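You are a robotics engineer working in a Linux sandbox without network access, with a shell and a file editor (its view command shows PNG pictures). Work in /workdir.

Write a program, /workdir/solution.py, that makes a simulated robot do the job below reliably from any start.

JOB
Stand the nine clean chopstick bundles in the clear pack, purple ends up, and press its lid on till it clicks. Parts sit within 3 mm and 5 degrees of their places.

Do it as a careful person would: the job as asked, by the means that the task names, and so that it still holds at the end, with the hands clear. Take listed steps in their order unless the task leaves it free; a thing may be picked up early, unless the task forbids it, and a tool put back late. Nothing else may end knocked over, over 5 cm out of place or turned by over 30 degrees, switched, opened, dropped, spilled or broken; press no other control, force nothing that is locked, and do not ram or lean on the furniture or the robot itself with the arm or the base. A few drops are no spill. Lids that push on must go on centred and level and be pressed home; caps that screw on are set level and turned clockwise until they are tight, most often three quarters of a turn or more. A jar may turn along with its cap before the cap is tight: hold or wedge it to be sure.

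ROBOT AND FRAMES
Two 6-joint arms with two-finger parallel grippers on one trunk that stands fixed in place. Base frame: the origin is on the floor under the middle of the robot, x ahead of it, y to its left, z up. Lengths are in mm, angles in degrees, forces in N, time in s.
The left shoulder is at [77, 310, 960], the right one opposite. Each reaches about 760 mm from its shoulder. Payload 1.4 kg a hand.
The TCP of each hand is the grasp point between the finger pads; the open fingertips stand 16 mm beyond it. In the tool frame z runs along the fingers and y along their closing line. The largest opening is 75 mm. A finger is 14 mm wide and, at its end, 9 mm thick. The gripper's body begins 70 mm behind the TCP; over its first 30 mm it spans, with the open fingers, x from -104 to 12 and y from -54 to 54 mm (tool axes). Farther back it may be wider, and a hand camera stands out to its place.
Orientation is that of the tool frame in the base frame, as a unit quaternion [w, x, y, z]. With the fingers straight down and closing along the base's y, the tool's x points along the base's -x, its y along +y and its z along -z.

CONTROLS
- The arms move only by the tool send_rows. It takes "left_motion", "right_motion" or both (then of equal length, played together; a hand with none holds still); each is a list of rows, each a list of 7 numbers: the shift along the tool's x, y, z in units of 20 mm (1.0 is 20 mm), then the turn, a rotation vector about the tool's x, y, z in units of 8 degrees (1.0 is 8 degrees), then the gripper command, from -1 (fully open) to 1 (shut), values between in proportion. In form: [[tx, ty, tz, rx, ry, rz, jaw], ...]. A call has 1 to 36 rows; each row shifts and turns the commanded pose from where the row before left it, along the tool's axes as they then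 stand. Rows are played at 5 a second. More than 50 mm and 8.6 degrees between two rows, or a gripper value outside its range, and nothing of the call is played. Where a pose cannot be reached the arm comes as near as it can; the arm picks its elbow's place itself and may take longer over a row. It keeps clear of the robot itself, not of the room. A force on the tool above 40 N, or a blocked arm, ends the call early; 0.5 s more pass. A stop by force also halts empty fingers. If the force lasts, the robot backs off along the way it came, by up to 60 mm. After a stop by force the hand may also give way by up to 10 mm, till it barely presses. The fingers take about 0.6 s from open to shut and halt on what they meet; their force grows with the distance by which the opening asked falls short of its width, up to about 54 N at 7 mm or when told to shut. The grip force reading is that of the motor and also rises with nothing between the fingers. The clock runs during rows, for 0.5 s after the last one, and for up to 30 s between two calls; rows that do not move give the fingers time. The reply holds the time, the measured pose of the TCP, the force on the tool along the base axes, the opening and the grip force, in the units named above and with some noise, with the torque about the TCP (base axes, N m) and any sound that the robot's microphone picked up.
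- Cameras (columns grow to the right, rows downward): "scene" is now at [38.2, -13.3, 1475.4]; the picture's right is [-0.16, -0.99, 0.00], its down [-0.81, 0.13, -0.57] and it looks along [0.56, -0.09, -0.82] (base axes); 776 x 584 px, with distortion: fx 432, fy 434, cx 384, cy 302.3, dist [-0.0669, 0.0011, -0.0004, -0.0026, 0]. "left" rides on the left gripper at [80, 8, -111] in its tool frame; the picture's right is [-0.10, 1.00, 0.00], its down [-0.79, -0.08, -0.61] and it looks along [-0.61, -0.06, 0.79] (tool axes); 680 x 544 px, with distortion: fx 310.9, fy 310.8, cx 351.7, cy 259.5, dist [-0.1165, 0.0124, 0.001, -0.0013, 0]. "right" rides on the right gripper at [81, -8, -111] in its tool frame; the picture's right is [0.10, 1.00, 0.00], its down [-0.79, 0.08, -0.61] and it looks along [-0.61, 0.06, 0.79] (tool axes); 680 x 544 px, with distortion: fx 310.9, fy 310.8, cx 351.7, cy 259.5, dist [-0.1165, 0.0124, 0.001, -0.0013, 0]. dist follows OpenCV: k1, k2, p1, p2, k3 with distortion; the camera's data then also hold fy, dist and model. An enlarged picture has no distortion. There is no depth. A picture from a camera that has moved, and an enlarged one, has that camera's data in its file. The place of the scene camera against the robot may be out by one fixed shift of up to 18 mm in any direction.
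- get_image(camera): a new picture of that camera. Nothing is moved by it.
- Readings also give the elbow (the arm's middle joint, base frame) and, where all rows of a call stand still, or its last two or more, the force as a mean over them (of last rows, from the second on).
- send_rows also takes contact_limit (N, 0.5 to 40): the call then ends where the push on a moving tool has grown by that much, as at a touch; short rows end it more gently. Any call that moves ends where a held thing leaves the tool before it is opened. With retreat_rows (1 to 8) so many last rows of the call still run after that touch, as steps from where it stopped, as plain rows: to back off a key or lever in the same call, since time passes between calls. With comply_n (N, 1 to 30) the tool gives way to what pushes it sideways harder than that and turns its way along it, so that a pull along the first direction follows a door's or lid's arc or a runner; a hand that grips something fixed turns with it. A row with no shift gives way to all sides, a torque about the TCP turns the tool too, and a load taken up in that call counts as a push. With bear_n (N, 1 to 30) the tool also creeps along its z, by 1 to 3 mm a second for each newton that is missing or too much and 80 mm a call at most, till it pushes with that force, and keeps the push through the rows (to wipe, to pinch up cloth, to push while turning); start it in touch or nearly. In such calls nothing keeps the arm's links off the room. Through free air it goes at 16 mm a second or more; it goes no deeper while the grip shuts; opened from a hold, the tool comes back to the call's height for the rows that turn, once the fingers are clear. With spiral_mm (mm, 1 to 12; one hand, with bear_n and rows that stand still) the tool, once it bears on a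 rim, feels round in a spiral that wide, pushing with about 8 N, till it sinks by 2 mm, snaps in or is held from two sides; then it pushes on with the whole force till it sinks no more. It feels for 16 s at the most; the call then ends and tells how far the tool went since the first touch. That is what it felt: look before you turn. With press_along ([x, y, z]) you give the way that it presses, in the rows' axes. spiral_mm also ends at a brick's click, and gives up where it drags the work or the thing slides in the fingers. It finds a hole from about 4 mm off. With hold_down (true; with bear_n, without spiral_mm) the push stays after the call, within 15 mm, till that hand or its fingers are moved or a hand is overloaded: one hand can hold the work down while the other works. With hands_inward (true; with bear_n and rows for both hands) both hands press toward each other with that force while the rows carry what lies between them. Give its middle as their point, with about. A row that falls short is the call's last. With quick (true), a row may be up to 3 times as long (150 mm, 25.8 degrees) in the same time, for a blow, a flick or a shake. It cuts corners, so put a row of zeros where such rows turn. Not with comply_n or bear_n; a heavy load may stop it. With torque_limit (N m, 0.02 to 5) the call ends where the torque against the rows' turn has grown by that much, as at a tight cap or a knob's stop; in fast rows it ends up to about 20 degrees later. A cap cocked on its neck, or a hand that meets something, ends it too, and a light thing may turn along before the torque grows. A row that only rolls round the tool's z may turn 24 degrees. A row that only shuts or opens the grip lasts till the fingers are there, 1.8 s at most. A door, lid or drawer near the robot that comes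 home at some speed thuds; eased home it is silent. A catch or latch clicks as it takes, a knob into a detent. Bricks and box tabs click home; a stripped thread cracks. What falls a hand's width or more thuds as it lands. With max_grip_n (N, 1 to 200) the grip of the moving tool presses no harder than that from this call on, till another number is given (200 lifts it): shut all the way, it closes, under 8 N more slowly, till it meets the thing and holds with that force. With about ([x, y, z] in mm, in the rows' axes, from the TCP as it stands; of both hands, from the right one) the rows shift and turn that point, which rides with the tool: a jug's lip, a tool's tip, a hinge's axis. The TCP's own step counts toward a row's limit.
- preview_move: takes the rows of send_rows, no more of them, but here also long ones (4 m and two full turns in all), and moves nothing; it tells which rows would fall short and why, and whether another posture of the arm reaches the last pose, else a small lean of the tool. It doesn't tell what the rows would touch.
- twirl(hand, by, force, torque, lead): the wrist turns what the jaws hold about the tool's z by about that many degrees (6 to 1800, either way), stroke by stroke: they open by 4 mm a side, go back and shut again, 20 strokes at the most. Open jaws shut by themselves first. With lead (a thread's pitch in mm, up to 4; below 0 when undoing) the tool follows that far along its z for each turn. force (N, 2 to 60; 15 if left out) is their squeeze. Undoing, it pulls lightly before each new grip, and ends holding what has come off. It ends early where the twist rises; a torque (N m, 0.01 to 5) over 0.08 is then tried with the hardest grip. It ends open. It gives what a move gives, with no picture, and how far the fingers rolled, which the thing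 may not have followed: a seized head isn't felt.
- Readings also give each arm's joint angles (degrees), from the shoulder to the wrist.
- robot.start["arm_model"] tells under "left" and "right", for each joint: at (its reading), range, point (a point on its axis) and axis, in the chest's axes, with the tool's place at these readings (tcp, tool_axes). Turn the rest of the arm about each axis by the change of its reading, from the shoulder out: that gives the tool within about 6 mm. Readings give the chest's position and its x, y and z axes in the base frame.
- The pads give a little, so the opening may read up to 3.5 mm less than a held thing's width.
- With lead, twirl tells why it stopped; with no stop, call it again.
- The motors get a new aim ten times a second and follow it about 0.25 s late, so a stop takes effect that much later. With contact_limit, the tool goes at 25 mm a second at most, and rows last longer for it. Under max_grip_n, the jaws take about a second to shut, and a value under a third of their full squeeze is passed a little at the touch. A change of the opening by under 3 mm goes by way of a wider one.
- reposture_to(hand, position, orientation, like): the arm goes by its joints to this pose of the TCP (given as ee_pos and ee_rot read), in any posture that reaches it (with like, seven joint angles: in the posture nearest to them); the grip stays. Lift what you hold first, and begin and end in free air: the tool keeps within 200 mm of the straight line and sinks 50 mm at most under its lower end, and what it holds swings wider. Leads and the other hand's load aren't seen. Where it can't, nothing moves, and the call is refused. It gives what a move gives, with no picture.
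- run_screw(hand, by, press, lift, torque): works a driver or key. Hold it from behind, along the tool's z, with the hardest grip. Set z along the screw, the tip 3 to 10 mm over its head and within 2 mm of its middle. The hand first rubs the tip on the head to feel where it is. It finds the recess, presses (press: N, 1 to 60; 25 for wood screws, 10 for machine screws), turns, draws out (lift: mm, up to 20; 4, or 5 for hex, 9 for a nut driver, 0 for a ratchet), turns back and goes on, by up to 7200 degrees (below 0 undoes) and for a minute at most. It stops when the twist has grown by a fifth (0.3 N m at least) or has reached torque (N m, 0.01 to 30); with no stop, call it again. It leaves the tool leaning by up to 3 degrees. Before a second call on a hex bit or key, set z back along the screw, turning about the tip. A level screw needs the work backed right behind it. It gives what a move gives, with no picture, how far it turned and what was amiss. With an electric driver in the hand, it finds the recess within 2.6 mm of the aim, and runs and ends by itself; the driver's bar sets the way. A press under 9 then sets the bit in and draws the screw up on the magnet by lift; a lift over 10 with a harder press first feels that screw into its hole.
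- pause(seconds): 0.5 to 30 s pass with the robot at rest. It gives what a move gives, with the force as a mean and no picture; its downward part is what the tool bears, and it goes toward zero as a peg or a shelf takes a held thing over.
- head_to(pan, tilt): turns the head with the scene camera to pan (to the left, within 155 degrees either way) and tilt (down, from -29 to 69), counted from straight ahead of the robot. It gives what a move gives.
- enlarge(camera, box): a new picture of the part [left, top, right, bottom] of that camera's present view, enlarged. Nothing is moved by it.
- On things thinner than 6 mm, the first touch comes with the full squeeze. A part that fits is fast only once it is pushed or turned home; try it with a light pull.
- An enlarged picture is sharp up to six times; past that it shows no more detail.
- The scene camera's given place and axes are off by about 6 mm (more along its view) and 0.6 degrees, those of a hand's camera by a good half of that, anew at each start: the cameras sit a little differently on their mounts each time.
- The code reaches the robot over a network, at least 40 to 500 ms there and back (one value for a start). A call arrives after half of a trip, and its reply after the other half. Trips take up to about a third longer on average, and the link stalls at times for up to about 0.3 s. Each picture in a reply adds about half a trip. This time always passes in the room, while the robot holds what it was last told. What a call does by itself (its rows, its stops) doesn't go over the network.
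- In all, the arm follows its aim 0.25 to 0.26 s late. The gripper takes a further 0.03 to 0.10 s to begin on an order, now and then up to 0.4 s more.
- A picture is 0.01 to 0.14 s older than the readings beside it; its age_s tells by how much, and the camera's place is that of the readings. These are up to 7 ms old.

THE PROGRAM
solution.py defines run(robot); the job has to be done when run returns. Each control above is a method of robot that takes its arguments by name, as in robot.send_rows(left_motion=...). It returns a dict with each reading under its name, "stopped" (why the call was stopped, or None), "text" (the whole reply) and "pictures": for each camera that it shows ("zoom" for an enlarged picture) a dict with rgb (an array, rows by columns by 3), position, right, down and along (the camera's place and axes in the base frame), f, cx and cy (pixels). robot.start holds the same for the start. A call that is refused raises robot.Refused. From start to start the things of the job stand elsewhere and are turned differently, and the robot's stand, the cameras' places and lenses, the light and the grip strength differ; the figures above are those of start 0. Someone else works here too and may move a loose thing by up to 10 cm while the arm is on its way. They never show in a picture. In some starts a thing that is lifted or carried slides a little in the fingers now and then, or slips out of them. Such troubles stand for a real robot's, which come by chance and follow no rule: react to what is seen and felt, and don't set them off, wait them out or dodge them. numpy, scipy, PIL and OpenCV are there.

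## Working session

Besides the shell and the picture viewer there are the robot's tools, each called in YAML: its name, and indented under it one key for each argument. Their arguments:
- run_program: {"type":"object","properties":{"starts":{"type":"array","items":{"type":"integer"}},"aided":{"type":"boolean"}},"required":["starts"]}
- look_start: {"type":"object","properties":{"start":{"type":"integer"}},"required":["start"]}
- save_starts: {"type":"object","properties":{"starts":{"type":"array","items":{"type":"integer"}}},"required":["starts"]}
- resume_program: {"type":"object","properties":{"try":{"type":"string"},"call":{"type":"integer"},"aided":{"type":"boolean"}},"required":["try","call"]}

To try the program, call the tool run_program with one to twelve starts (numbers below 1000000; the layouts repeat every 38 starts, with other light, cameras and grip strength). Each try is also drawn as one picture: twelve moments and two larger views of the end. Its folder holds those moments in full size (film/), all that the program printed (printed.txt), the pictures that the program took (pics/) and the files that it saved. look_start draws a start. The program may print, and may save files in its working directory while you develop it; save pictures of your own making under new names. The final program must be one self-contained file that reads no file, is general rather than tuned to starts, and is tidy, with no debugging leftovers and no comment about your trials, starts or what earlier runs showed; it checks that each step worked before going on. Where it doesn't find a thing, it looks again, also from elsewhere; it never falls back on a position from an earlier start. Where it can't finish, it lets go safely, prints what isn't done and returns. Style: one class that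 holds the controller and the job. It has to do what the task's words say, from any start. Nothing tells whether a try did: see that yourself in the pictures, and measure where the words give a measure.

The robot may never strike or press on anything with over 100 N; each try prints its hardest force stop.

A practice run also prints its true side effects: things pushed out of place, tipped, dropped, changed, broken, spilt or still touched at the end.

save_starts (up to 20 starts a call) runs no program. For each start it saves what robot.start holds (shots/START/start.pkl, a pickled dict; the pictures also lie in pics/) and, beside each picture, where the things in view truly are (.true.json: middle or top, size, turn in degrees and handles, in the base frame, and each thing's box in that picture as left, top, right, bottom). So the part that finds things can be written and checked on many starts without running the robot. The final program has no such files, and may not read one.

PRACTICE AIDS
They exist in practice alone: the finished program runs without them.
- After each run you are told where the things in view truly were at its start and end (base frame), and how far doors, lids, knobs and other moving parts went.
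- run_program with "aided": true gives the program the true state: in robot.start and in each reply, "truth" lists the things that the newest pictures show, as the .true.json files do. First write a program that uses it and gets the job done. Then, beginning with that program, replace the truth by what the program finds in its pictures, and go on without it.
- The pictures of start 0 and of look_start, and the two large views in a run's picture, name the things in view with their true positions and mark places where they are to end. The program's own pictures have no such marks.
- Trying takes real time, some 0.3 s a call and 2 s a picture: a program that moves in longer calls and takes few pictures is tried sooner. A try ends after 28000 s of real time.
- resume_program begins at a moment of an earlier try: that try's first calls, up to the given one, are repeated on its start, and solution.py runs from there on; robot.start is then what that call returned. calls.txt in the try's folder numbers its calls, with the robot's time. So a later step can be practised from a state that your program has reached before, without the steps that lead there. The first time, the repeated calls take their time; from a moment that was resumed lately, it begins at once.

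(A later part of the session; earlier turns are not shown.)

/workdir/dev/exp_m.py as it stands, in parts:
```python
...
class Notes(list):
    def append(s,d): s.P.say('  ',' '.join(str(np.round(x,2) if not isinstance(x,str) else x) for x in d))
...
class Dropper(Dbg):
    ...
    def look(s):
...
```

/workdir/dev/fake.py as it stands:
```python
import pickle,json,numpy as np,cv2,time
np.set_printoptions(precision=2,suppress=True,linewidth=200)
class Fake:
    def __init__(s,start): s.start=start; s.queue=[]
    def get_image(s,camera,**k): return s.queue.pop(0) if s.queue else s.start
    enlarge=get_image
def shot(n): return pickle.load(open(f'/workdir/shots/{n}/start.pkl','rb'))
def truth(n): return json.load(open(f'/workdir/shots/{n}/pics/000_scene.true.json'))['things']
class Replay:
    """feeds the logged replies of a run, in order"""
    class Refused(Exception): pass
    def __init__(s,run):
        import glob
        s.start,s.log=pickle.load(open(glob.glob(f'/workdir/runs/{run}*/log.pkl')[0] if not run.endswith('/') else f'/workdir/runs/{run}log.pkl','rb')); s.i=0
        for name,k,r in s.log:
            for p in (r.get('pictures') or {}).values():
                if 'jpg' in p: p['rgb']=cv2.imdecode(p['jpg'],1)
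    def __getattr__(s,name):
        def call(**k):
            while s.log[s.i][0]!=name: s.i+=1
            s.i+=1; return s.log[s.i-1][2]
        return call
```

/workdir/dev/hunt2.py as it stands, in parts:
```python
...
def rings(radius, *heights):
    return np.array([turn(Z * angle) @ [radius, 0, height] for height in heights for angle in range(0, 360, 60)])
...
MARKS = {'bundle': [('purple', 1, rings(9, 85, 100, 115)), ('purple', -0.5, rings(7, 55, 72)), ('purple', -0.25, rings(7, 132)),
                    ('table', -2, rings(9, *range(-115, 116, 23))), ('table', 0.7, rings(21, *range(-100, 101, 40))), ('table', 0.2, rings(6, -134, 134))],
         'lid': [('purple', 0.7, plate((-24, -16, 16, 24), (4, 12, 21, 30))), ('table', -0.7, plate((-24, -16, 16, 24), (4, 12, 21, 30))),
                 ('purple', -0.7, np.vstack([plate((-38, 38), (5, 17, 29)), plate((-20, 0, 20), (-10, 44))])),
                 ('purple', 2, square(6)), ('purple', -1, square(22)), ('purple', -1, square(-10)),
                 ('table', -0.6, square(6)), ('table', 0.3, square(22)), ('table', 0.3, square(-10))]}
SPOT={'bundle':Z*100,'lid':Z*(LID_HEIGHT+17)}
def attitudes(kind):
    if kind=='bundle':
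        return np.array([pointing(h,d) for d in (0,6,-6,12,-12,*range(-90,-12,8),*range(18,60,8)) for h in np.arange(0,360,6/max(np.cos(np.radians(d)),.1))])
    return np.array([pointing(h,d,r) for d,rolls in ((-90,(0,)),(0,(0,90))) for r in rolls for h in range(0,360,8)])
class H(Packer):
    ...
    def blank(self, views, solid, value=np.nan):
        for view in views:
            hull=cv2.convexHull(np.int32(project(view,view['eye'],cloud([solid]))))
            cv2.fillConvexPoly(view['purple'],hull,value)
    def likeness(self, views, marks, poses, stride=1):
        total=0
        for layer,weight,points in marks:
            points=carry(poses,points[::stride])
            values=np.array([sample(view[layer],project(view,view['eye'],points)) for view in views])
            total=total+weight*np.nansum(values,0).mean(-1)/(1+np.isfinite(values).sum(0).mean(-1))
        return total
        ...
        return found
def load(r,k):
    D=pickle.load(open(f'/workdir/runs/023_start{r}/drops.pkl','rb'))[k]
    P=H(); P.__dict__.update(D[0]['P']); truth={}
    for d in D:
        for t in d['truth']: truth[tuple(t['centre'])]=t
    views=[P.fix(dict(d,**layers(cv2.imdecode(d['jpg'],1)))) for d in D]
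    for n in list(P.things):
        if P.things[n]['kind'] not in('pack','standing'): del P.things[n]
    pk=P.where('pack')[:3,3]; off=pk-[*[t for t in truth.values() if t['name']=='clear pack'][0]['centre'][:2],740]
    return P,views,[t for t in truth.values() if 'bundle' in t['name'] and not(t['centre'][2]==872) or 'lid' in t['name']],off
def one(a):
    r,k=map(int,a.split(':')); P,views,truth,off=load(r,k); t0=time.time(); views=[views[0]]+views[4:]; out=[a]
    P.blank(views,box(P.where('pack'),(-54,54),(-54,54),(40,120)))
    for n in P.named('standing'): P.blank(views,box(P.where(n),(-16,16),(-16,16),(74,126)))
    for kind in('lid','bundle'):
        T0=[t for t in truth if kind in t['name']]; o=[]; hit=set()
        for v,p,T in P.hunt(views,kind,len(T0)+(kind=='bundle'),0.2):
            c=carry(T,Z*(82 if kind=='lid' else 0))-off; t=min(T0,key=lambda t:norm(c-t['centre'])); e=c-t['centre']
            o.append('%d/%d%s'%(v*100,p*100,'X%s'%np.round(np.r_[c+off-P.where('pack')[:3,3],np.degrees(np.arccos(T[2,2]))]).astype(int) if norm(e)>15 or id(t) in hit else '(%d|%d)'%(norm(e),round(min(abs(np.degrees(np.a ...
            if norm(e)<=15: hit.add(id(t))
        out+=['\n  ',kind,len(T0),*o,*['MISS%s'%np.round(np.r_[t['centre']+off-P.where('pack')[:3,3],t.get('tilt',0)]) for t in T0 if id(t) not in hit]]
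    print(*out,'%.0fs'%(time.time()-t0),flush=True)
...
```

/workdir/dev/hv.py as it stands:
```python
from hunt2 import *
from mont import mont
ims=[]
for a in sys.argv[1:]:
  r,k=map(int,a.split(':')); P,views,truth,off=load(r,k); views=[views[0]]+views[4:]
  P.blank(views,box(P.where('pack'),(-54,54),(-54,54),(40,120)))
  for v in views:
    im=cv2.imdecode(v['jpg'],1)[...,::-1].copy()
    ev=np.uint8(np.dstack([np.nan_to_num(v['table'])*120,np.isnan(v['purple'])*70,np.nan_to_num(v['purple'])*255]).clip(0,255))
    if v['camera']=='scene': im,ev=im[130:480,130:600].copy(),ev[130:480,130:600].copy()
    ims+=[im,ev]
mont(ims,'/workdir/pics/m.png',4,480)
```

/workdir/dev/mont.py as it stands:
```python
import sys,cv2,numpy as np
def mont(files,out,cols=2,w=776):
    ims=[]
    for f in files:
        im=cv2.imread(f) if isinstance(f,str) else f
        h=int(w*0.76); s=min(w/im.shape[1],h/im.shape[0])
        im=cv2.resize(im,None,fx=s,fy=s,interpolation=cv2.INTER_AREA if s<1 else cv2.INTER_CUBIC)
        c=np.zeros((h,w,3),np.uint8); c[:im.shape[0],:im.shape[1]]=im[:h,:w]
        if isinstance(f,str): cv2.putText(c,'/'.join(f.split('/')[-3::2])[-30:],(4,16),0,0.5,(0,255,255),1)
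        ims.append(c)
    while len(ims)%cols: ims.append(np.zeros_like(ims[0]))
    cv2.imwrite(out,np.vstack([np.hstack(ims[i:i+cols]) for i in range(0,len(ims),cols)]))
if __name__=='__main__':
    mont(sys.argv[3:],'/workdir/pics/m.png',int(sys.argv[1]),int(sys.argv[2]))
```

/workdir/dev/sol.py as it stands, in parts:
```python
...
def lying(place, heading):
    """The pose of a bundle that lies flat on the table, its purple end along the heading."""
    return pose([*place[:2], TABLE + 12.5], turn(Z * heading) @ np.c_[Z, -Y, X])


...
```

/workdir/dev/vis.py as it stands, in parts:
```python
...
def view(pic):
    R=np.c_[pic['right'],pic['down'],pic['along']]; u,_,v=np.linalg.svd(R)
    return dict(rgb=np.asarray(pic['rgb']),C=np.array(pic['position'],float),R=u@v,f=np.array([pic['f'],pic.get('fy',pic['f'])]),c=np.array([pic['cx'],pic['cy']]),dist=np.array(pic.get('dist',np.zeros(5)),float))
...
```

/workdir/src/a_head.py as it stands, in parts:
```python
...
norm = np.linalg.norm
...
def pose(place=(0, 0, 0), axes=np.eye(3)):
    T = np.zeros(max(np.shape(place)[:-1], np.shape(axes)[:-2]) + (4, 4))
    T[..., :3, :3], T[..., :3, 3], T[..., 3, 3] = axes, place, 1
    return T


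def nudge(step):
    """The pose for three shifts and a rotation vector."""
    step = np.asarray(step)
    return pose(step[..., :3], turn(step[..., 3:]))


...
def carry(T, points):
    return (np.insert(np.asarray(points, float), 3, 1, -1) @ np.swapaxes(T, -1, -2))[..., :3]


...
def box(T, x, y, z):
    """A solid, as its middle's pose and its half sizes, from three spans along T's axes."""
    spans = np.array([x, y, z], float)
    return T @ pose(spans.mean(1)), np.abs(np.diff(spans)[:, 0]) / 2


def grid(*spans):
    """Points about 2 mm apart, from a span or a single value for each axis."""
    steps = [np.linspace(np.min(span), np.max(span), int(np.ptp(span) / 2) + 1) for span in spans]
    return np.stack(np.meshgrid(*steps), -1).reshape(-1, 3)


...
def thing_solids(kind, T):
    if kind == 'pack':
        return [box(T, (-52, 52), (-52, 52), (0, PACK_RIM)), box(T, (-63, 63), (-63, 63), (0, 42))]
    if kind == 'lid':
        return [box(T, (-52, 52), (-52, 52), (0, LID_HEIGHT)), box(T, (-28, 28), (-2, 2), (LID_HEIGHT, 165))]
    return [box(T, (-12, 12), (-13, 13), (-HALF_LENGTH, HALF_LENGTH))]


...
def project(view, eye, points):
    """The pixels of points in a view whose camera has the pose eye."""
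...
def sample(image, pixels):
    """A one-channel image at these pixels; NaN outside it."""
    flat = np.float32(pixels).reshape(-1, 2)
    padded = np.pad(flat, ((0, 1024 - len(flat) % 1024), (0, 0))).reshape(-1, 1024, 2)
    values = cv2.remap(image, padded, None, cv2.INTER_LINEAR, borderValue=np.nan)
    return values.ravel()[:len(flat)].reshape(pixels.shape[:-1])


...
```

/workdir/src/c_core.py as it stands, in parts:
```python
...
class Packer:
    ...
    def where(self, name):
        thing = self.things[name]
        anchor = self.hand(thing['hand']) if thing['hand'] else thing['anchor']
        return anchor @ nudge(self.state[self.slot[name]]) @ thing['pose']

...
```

View /workdir/pics/m.png

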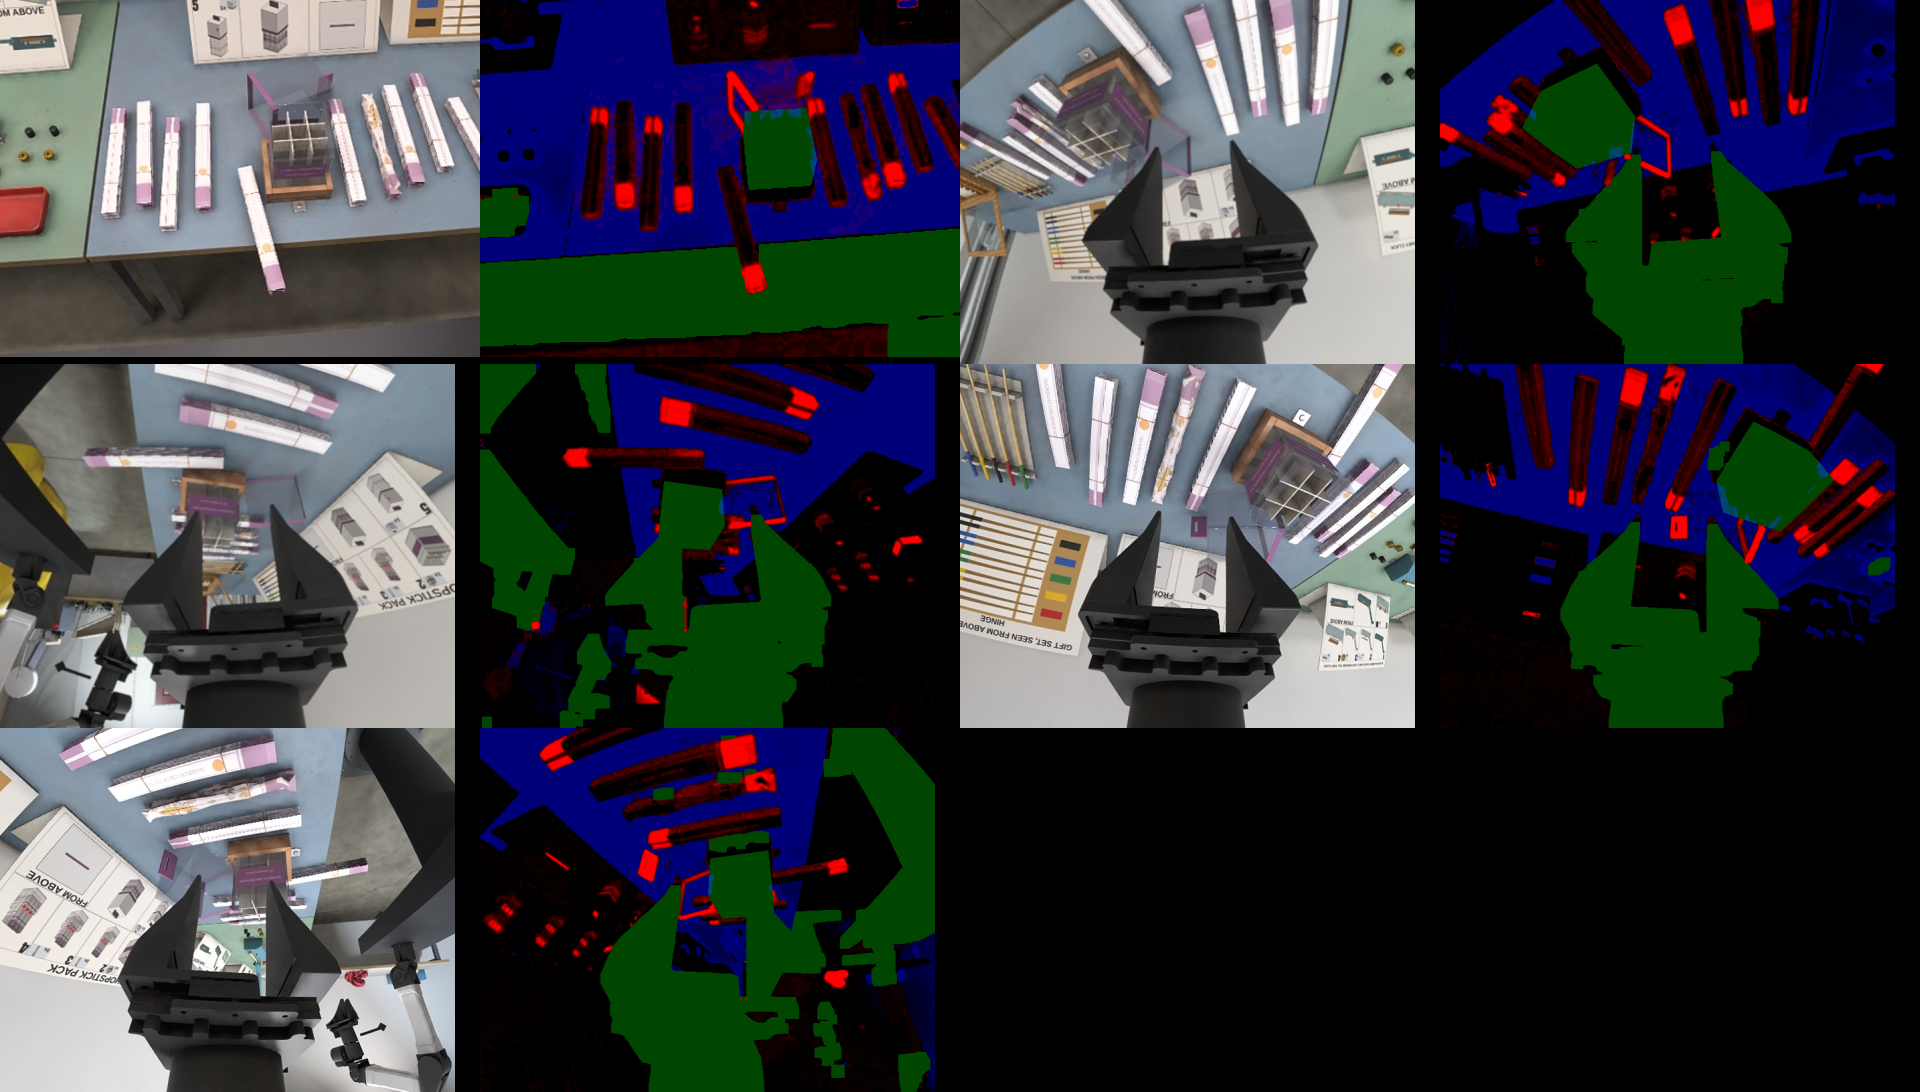

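```bash
cd /workdir/dev; export OMP_NUM_THREADS=1 OPENBLAS_NUM_THREADS=1
cat > hc.py <<'E'
from hunt2 import *
for r in (77,79,80,84,88,89,99,107):
  P,views,truth,off=load(r,0); pk=P.where('pack')
  for v in [views[0],views[5],views[7]]:
    L=np.log(cv2.GaussianBlur(np.float32(cv2.imdecode(v['jpg'],1)),(0,0),.7)+12); a,b,g=L[...,0]-L[...,1],L[...,2]-L[...,1],L[...,1].copy()
    def at(p):
        px=project(v,v['eye'],p); return np.array([sample(x,px) for x in (a,b,g)])
    t=at(carry(pk,grid((-130,290),(-350,350),0)[::23])); t=np.nanmedian(t[:,t[0]<np.nanpercentile(t[0],50)],1)
    B=[lying(x['centre']+off,x['yaw']+90) for x in truth if 'bundle' in x['name'] and x['centre'][2]<754]
    w=at(np.vstack([carry(T,rings(6,*range(-70,71,10))) for T in B]))
    f=at(carry(pk,grid((-260,-200),(-50,50),0)[::5])); c=at(carry(pk,grid(345,(-100,100),(20,60))[::5])); d=at(carry(pk,grid((-30,30),(-30,30),120)[::5]))
    fm=lambda x:' '.join('%4d'%(100*y) for y in np.nan_to_num(x))
    print(r,v['camera'][0],'tab',fm(t[:2]),'| white',fm(np.nanmedian(w,1)-t),'p15',fm(np.nanpercentile(w,15,axis=1)-t),'| floor',fm(np.nanmedian(f,1)-t),'| card',fm(np.nanmedian(c,1)-t),'| div',fm(np.nanmedian(d,1)-t))
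E
python3 hc.py 2>/dev/null
```

```text
77 s tab   -6    2 | white    8   -3   49 p15    7   -6   40 | floor   11   -7  -36 | card   11  -10   29 | div   14  -13  -37
77 l tab   -1    0 | white   11   -5    3 p15    9  -11  -54 | floor    6   -9   13 | card   11  -10   31 | div   12  -10  -39
77 r tab   -4    2 | white   12   -6   -2 p15    9  -11  -77 | floor    9   -5 -134 | card   10  -10   29 | div   12  -10  -43
79 s tab  -11    0 | white   13   -5   44 p15   12   -8   33 | floor   14  -20  -66 | card   12   -9   27 | div   15  -12  -30
79 l tab  -11    5 | white   12   -7  -29 p15    9  -11  -80 | floor    9  -10   14 | card   12  -10   31 | div   12  -10  -23
79 r tab   -8    3 | white   14   -6   18 p15   12  -11  -78 | floor   11  -14   -6 | card   11   -9   35 | div   13  -10  -46
80 s tab   -8    6 | white    9   -5   42 p15    7   -8   27 | floor   13  -19  -66 | card   11   -6   15 | div   14  -14  -36
80 l tab   -1    4 | white   11   -5    1 p15    5  -10  -40 | floor   11  -17   11 | card   10   -6    8 | div   10  -10  -36
80 r tab   -6    6 | white   12   -7   -9 p15   10  -12  -77 | floor   14  -19  -22 | card   10   -8    7 | div   13  -11  -56
84 s tab   -2    2 | white    7   -5   52 p15    4   -8   39 | floor   12   -9  -32 | card   12  -11   31 | div   15  -13  -42
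84 l tab  -10    7 | white   11   -7    3 p15    8  -11  -70 | floor   10   -7 -106 | card   11  -11   24 | div   12  -10  -41
84 r tab   -5    3 | white   13   -6  -16 p15   10  -11  -80 | floor   10   -5 -109 | card   10  -10   33 | div   13  -10  -70
88 s tab   -6    5 | white   11   -6   50 p15    9   -8   42 | floor   11   -8  -32 | card   16   -5   -6 | div   15  -14  -25
88 l tab   -8    6 | white   12   -6   13 p15    9  -11  -29 | floor   12  -18   -8 | card   11   -7    9 | div   13  -12  -10
88 r tab  -12    5 | white   13   -6   -4 p15   11  -12  -73 | floor   12  -10 -146 | card   11   -9   26 | div   14  -12  -42
89 s tab   -6    7 | white   10   -8   50 p15    8   -9   41 | floor   13  -18  -71 | card   12  -11   36 | div   16  -14  -32
89 l tab  -10    8 | white   13   -8    2 p15   11  -11  -70 | floor   11  -15   -3 | card   13  -11   42 | div   12  -11  -41
89 r tab  -10   10 | white   11  -10   -2 p15   10  -12  -66 | floor   11  -17   -4 | card   10  -10   43 | div   13  -12  -35
99 s tab  -10    4 | white   11   -4   49 p15   10   -7   40 | floor   11   -8  -34 | card   12  -10   30 | div   16  -15  -35
99 l tab   -7    3 | white   11   -6    2 p15    8  -12  -74 | floor   10  -17    0 | card   11  -10   30 | div   12  -11  -38
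99 r tab  -10    4 | white   13   -9  -22 p15   11  -13  -79 | floor   11  -18   -9 | card   12  -10   33 | div   13  -12  -59
107 s tab   -4    1 | white   10   -5   45 p15    8   -8   36 | floor   12  -17  -92 | card   12  -10   25 | div   15  -13  -45
107 l tab   -6    4 | white   10   -5  -35 p15    7  -10  -84 | floor    8  -11  -11 | card   12  -10   27 | div   11   -9  -46
107 r tab   -6    1 | white   13   -8  -11 p15   12  -12  -88 | floor   11  -15  -12 | card   12  -10   31 | div   14  -10  -55
```

```bash
cd /workdir/dev; export OMP_NUM_THREADS=1 OPENBLAS_NUM_THREADS=1
python3 - <<'E'
s=open('hunt2.py').read()
a=s.index("    def likeness("); b=s.index("def load(")
s=s[:a]+'''    def seen(self, views, layer, points):
        values=np.array([sample(view[layer],project(view,view['eye'],points)) for view in views])
        return np.nansum(values,0)/(1+np.isfinite(values).sum(0,dtype=np.float32))
    def likeness(self, look, kind, poses, stride=1):
        pack=self.pack
        frame,half=thing_solids(kind,pose())[0]
        middle=(poses@frame)[...,:3,3]-pack
        lowest=middle[...,2]-np.abs(poses[...,2,:3])@half
        rests=(lowest>-14)&(middle[...,0]>-145)&((lowest<45)|(norm(middle[...,:2],axis=-1)<130))
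        total=np.full(len(poses),-1.0)
        total[rests]=sum(weight*look(layer,carry(poses[rests],points[::stride])).mean(-1) for layer,weight,points in MARKS[kind])
        return total
    def fits(self,views,kind,count):
        self.pack=self.where('pack')[:3,3]
        corner=self.pack-[260,480,0]
        points=np.moveaxis(np.mgrid[0:580:6,0:940:6,0:430:6],0,-1)+corner
        volumes={layer:self.seen(views,layer,points) for layer in ('purple','table')}
        spots=points.reshape(-1,3)[np.argsort(volumes['table']-volumes['purple'],axis=None)[:6000:3]]
        def coarse(layer,points): return ndimage.map_coordinates(volumes[layer],np.moveaxis((points-corner)/6,-1,0),order=0)
        def fine(layer,points): return self.seen(views,layer,points)
        seeds=[]
        for axes in attitudes(kind):
            poses=pose(spots-axes@SPOT[kind],axes)
            seeds+=list(poses[self.likeness(coarse,kind,poses,5).argsort()[-12:]])
        seeds=np.array(seeds); seeds=seeds[np.argsort(-self.likeness(coarse,kind,seeds))]
        for _ in range(count):
            if not len(seeds): break
            T=seeds[0]
            for spread in (1,1,1,.7,.5,.3,.2):
                poses=T@nudge(self.random.normal(size=(100,6))*np.linspace(0,spread,100)[:,None]*[4,4,4,3,3,3])
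                T=poses[self.likeness(fine,kind,poses).argmax()]
            seeds=seeds[1:][norm(seeds[1:,:3,3]-T[:3,3],axis=1)>30]
            yield T
    def hunt(self,views,kind,count,least):
        found=[]
        def fine(layer,points): return self.seen(views,layer,points)
        for _ in range(2):
            poses=np.array(list(self.fits(views,kind,8+2*(count-len(found)))))
            while len(found)<count and len(poses):
                values=self.likeness(fine,kind,poses); T=poses[values.argmax()]
                if values.max()<least: break
                found.append((values.max(),fine('purple',carry(T,MARKS[kind][0][2])).mean(),T))
                poses=np.delete(poses,values.argmax(),0)
                self.blank(views,box(T,(-15,15),(-15,15),(76,124)) if kind=='bundle' else box(T,(-30,30),(-5,5),(128,168)),0)
            if len(found)==count: break
        return found
'''+s[b:]
s=s.replace("(kind=='bundle'),0.2)","(kind=='bundle'),0.4)")
open('hunt2.py','w').write(s)
E
time python3 hunt2.py
```

```text
79:0 
   lid 1 131/46(3|1) 
   bundle 7 90/67(3|0) 75/44(2|0) 75/59(7|1) 69/45(6|0) 64/41(4|5) 57/37(5|2) 56/48(1|4) 42/22X[-145  277  151   35] 24s
77:4 
   lid 1 131/55(4|1) 
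   bundle 10 109/76(5|0) 103/76(3|0) 90/71(5|1) 89/69(2|1) 87/61(4|2) 87/67(6|0) 87/62(3|1) 86/59(6|0) 75/51(4|2) 86/56(2|1) 26s
80:4 
   lid 1 74/71X[ 146 -102   98    2] MISS[ 147. -119.   94.   16.] 
   bundle 10 98/75(4|2) 97/76(3|1) 89/65(6|0) 87/74(3|0) 86/62(2|0) 82/68(4|2) 82/64(2|1) 75/55(6|1) 72/53(3|2) 57/62(10|3) 23s
84:0 
   lid 1 139/58(2|1) 
   bundle 9 106/75(2|1) 102/76(6|1) 92/70(1|1) 89/58(4|1) 87/60(2|3) 86/68(9|0) 85/58(11|1) 80/57(2|1) 75/48(5|2) 40/12X[  35 -278   17   92] 23s
84:1 
   lid 1 131/58(2|1) 
   bundle 9 103/76(6|0) 91/69(3|1) 88/57(4|1) 86/68(10|1) 82/56(5|0) 81/57(5|2) 80/57(3|0) 69/46(6|1) 52/57X[ 24 149 107 145] MISS[ 38. 124.  92. 133.] 23s
84:2 
   lid 1 128/58(2|1) 
   bundle 9 101/76(6|0) 87/57(3|1) 87/69(9|0) 83/57(11|1) 73/48(7|0) 69/50(5|1) 67/55(1|1) 58/53X[-17  35  82  57] MISS[ 34. 126.  92. 133.] MISS[ 21. 187.  84.  52.] 24s
84:3 
   lid 1 136/58(2|1) 
   bundle 9 100/76(6|0) 90/61(6|1) 86/57(4|0) 85/68(8|1) 82/57(9|0) 74/68(11|4) 73/70X[ 91 -37 422 141] 68/65(4|2) 67/47(9|0) MISS[ 30.  -7. 248.  13.] 28s
88:0 
   lid 1 165/72(1|0) 
   bundle 10 102/72(5|1) 102/73(3|0) 100/73(3|0) 90/66(3|1) 90/57(2|3) 89/62(4|0) 84/58(5|1) 84/55(2|2) 72/47(1|1) 71/54(5|1) 25s
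89:4 
   lid 1 161/64(3|1) 
   bundle 10 107/78(6|0) 101/78(2|1) 89/71(6|0) 89/62(3|1) 86/61(6|0) 85/65(5|1) 85/70(6|0) 84/64(8|1) 81/65(2|1) 74/53(9|1) 26s
99:0 
   lid 1 136/62(1|1) 
   bundle 10 100/73(5|0) 94/68(5|0) 92/72(3|1) 84/61(2|2) 84/58(8|0) 79/60(6|1) 79/52(8|1) 70/50(12|2) 69/54(10|3) 80/51(2|0) 26s
107:0 
   lid 1 122/58(1|1) 
   bundle 7 97/73(5|0) 86/55(3|1) 84/65(4|0) 81/56(6|1) 81/62(3|1) 78/52(7|1) 77/58(6|1) 26s
real	2m41.595s
user	4m39.673s
sys	0m12.810s
```

```bash
cd /workdir/dev; export OMP_NUM_THREADS=1 OPENBLAS_NUM_THREADS=1; python3 hv.py 84:2
```

```text
(no output)
```

View /workdir/pics/m.png

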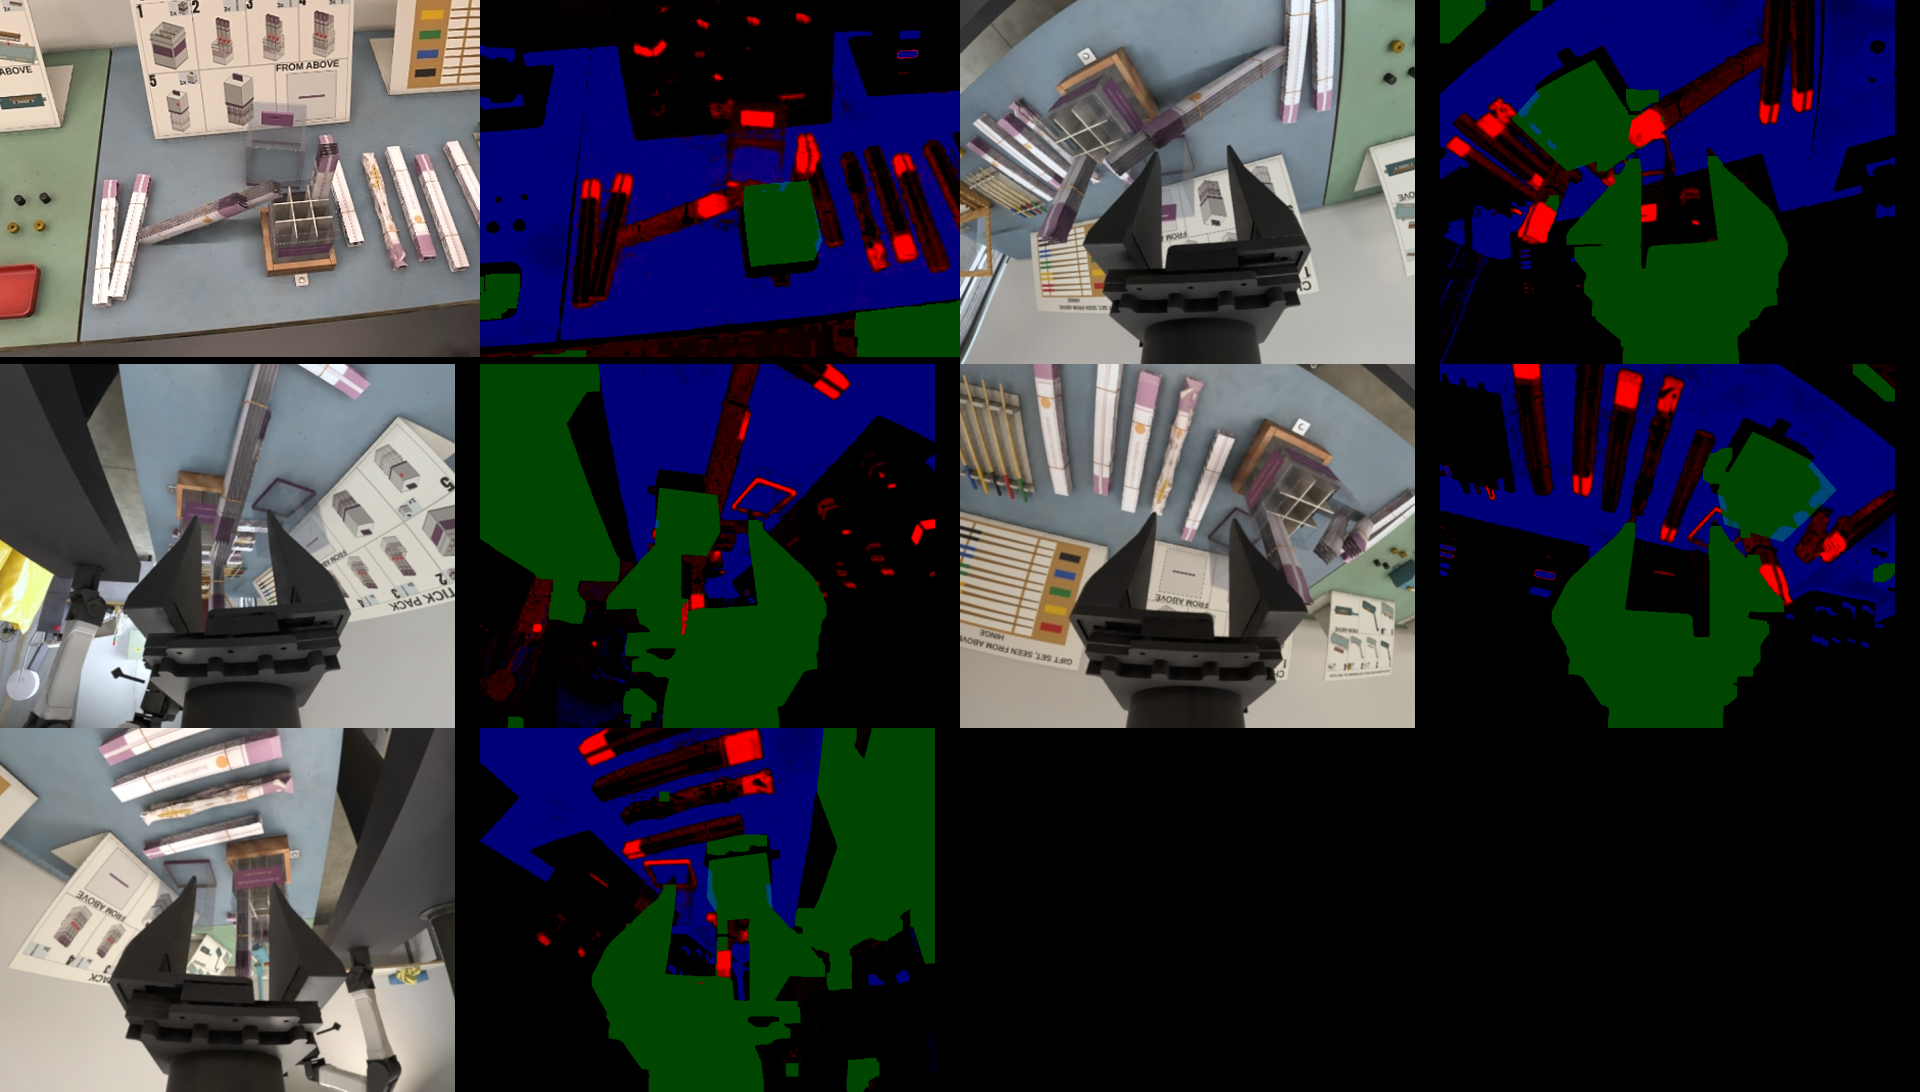

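```bash
cd /workdir; grep -n "lid" runs/021_start46/notes.txt | grep -v '|' | head -12 | cut -c1-140; grep -n " lid " runs/021_start49/notes.txt | head; python3 - <<'E'
import pickle,collections
st,log=pickle.load(open('/workdir/runs/021_start62/log.pkl','rb'))
print(collections.Counter((n,str(r.get('heard'))) for n,k,r in log))
st,log=pickle.load(open('/workdir/runs/021_start49/log.pkl','rb'))
print(collections.Counter((n,str(r.get('heard'))) for n,k,r in log)); print(log[-1][2].keys())
E
```

```text
3:9 measure ['scene'] lid fa9 ne5 ta7 moved [-0.3  0.3  0.  -0.1 -0.1  1.4]
90:418 measure ['left'] lid fa9 ne9 ta5 moved [-0.7  1.3  0.  -0.  -0.   0.2]
91:418 measure ['left'] lid fa9 ne9 ta4 moved [ 1.5  2.3  0.  -0.1 -0.   7.3]
92:418 measure ['left'] lid ta6 moved [-0.  -5.6  0.   0.  -0.  -0.4]
93:420 measure ['left'] lid ta0 moved [-0.  -0.6 -0.   0.   0.  -0.4]
94:420    TROUBLE the lid is not where it was
96:426 measure ['scene'] lid fa9 ne5 ta7 moved [-2.9  3.6 -0.  -0.2 -0.1 -4.8]
97:428 measure ['left'] lid fa9 ne9 ta4 moved [-1.1  1.4  0.  -0.   0.   0.1]
98:428 measure ['left'] lid fa9 ne9 ta4 moved [ 1.4  2.5  0.  -0.1 -0.   7.3]
99:428 measure ['left'] lid ta6 moved [ 0.6 -6.4  0.   0.  -0.  -0.2]
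100:430 measure ['left'] lid ta1 moved [-0.  -1.  -0.   0.   0.  -0.5]
101:430    TROUBLE the lid is not where it was
3:9 measure ['scene'] lid fa9 ta8 moved [-2.5  0.1  0.  -0.1  0.   1.5]
92:422 measure ['left'] lid fa9 ne9 ta6 moved [ 1.2  1.7  0.   0.  -0.  -0.3]
93:424 measure ['left'] lid ta6 moved [-1.1 -1.7  0.   0.  -0.  -0.2]
94:432 measure ['left', 'scene'] lid ne9 ta4 moved [-6.6 -0.4  0.4 -0.1  0.5 -0. ]
114:452 measure ['scene'] lid ne9 ta5 moved [ 0.4  0.3  0.1  0.1 -0.2  0.1]
128:469 measure ['scene'] lid ne9 ta7 moved [ 0.   0.  -0.4 -0.   0.  -0.1]
Counter({('send_rows', 'None'): 327, ('enlarge', 'None'): 75, ('get_image', 'None'): 45, ('head_to', 'None'): 1, ('send_rows', 'thud'): 1})
Counter({('send_rows', 'None'): 384, ('get_image', 'None'): 42, ('enlarge', 'None'): 41, ('head_to', 'None'): 1, ('send_rows', 'snap'): 1})
dict_keys(['stopped', 'text', '4.11 times; it has an f, cx and cy of its own', 'truth', 'pictures'])
```

```bash
cd /workdir/dev; python3 - <<'E'
import cv2
from mont import mont
ims=[]
for r,n in ((49,422),(49,424),(49,432),(49,452),(43,511),(43,513)):
    im=cv2.imread(f'../runs/021_start{r}/o_{n}.jpg'); ims.append(im if n==452 else im[150:850,250:1150].copy())
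mont(ims,'/workdir/pics/m.png',3,620)
E
```

```text
(no output)
```

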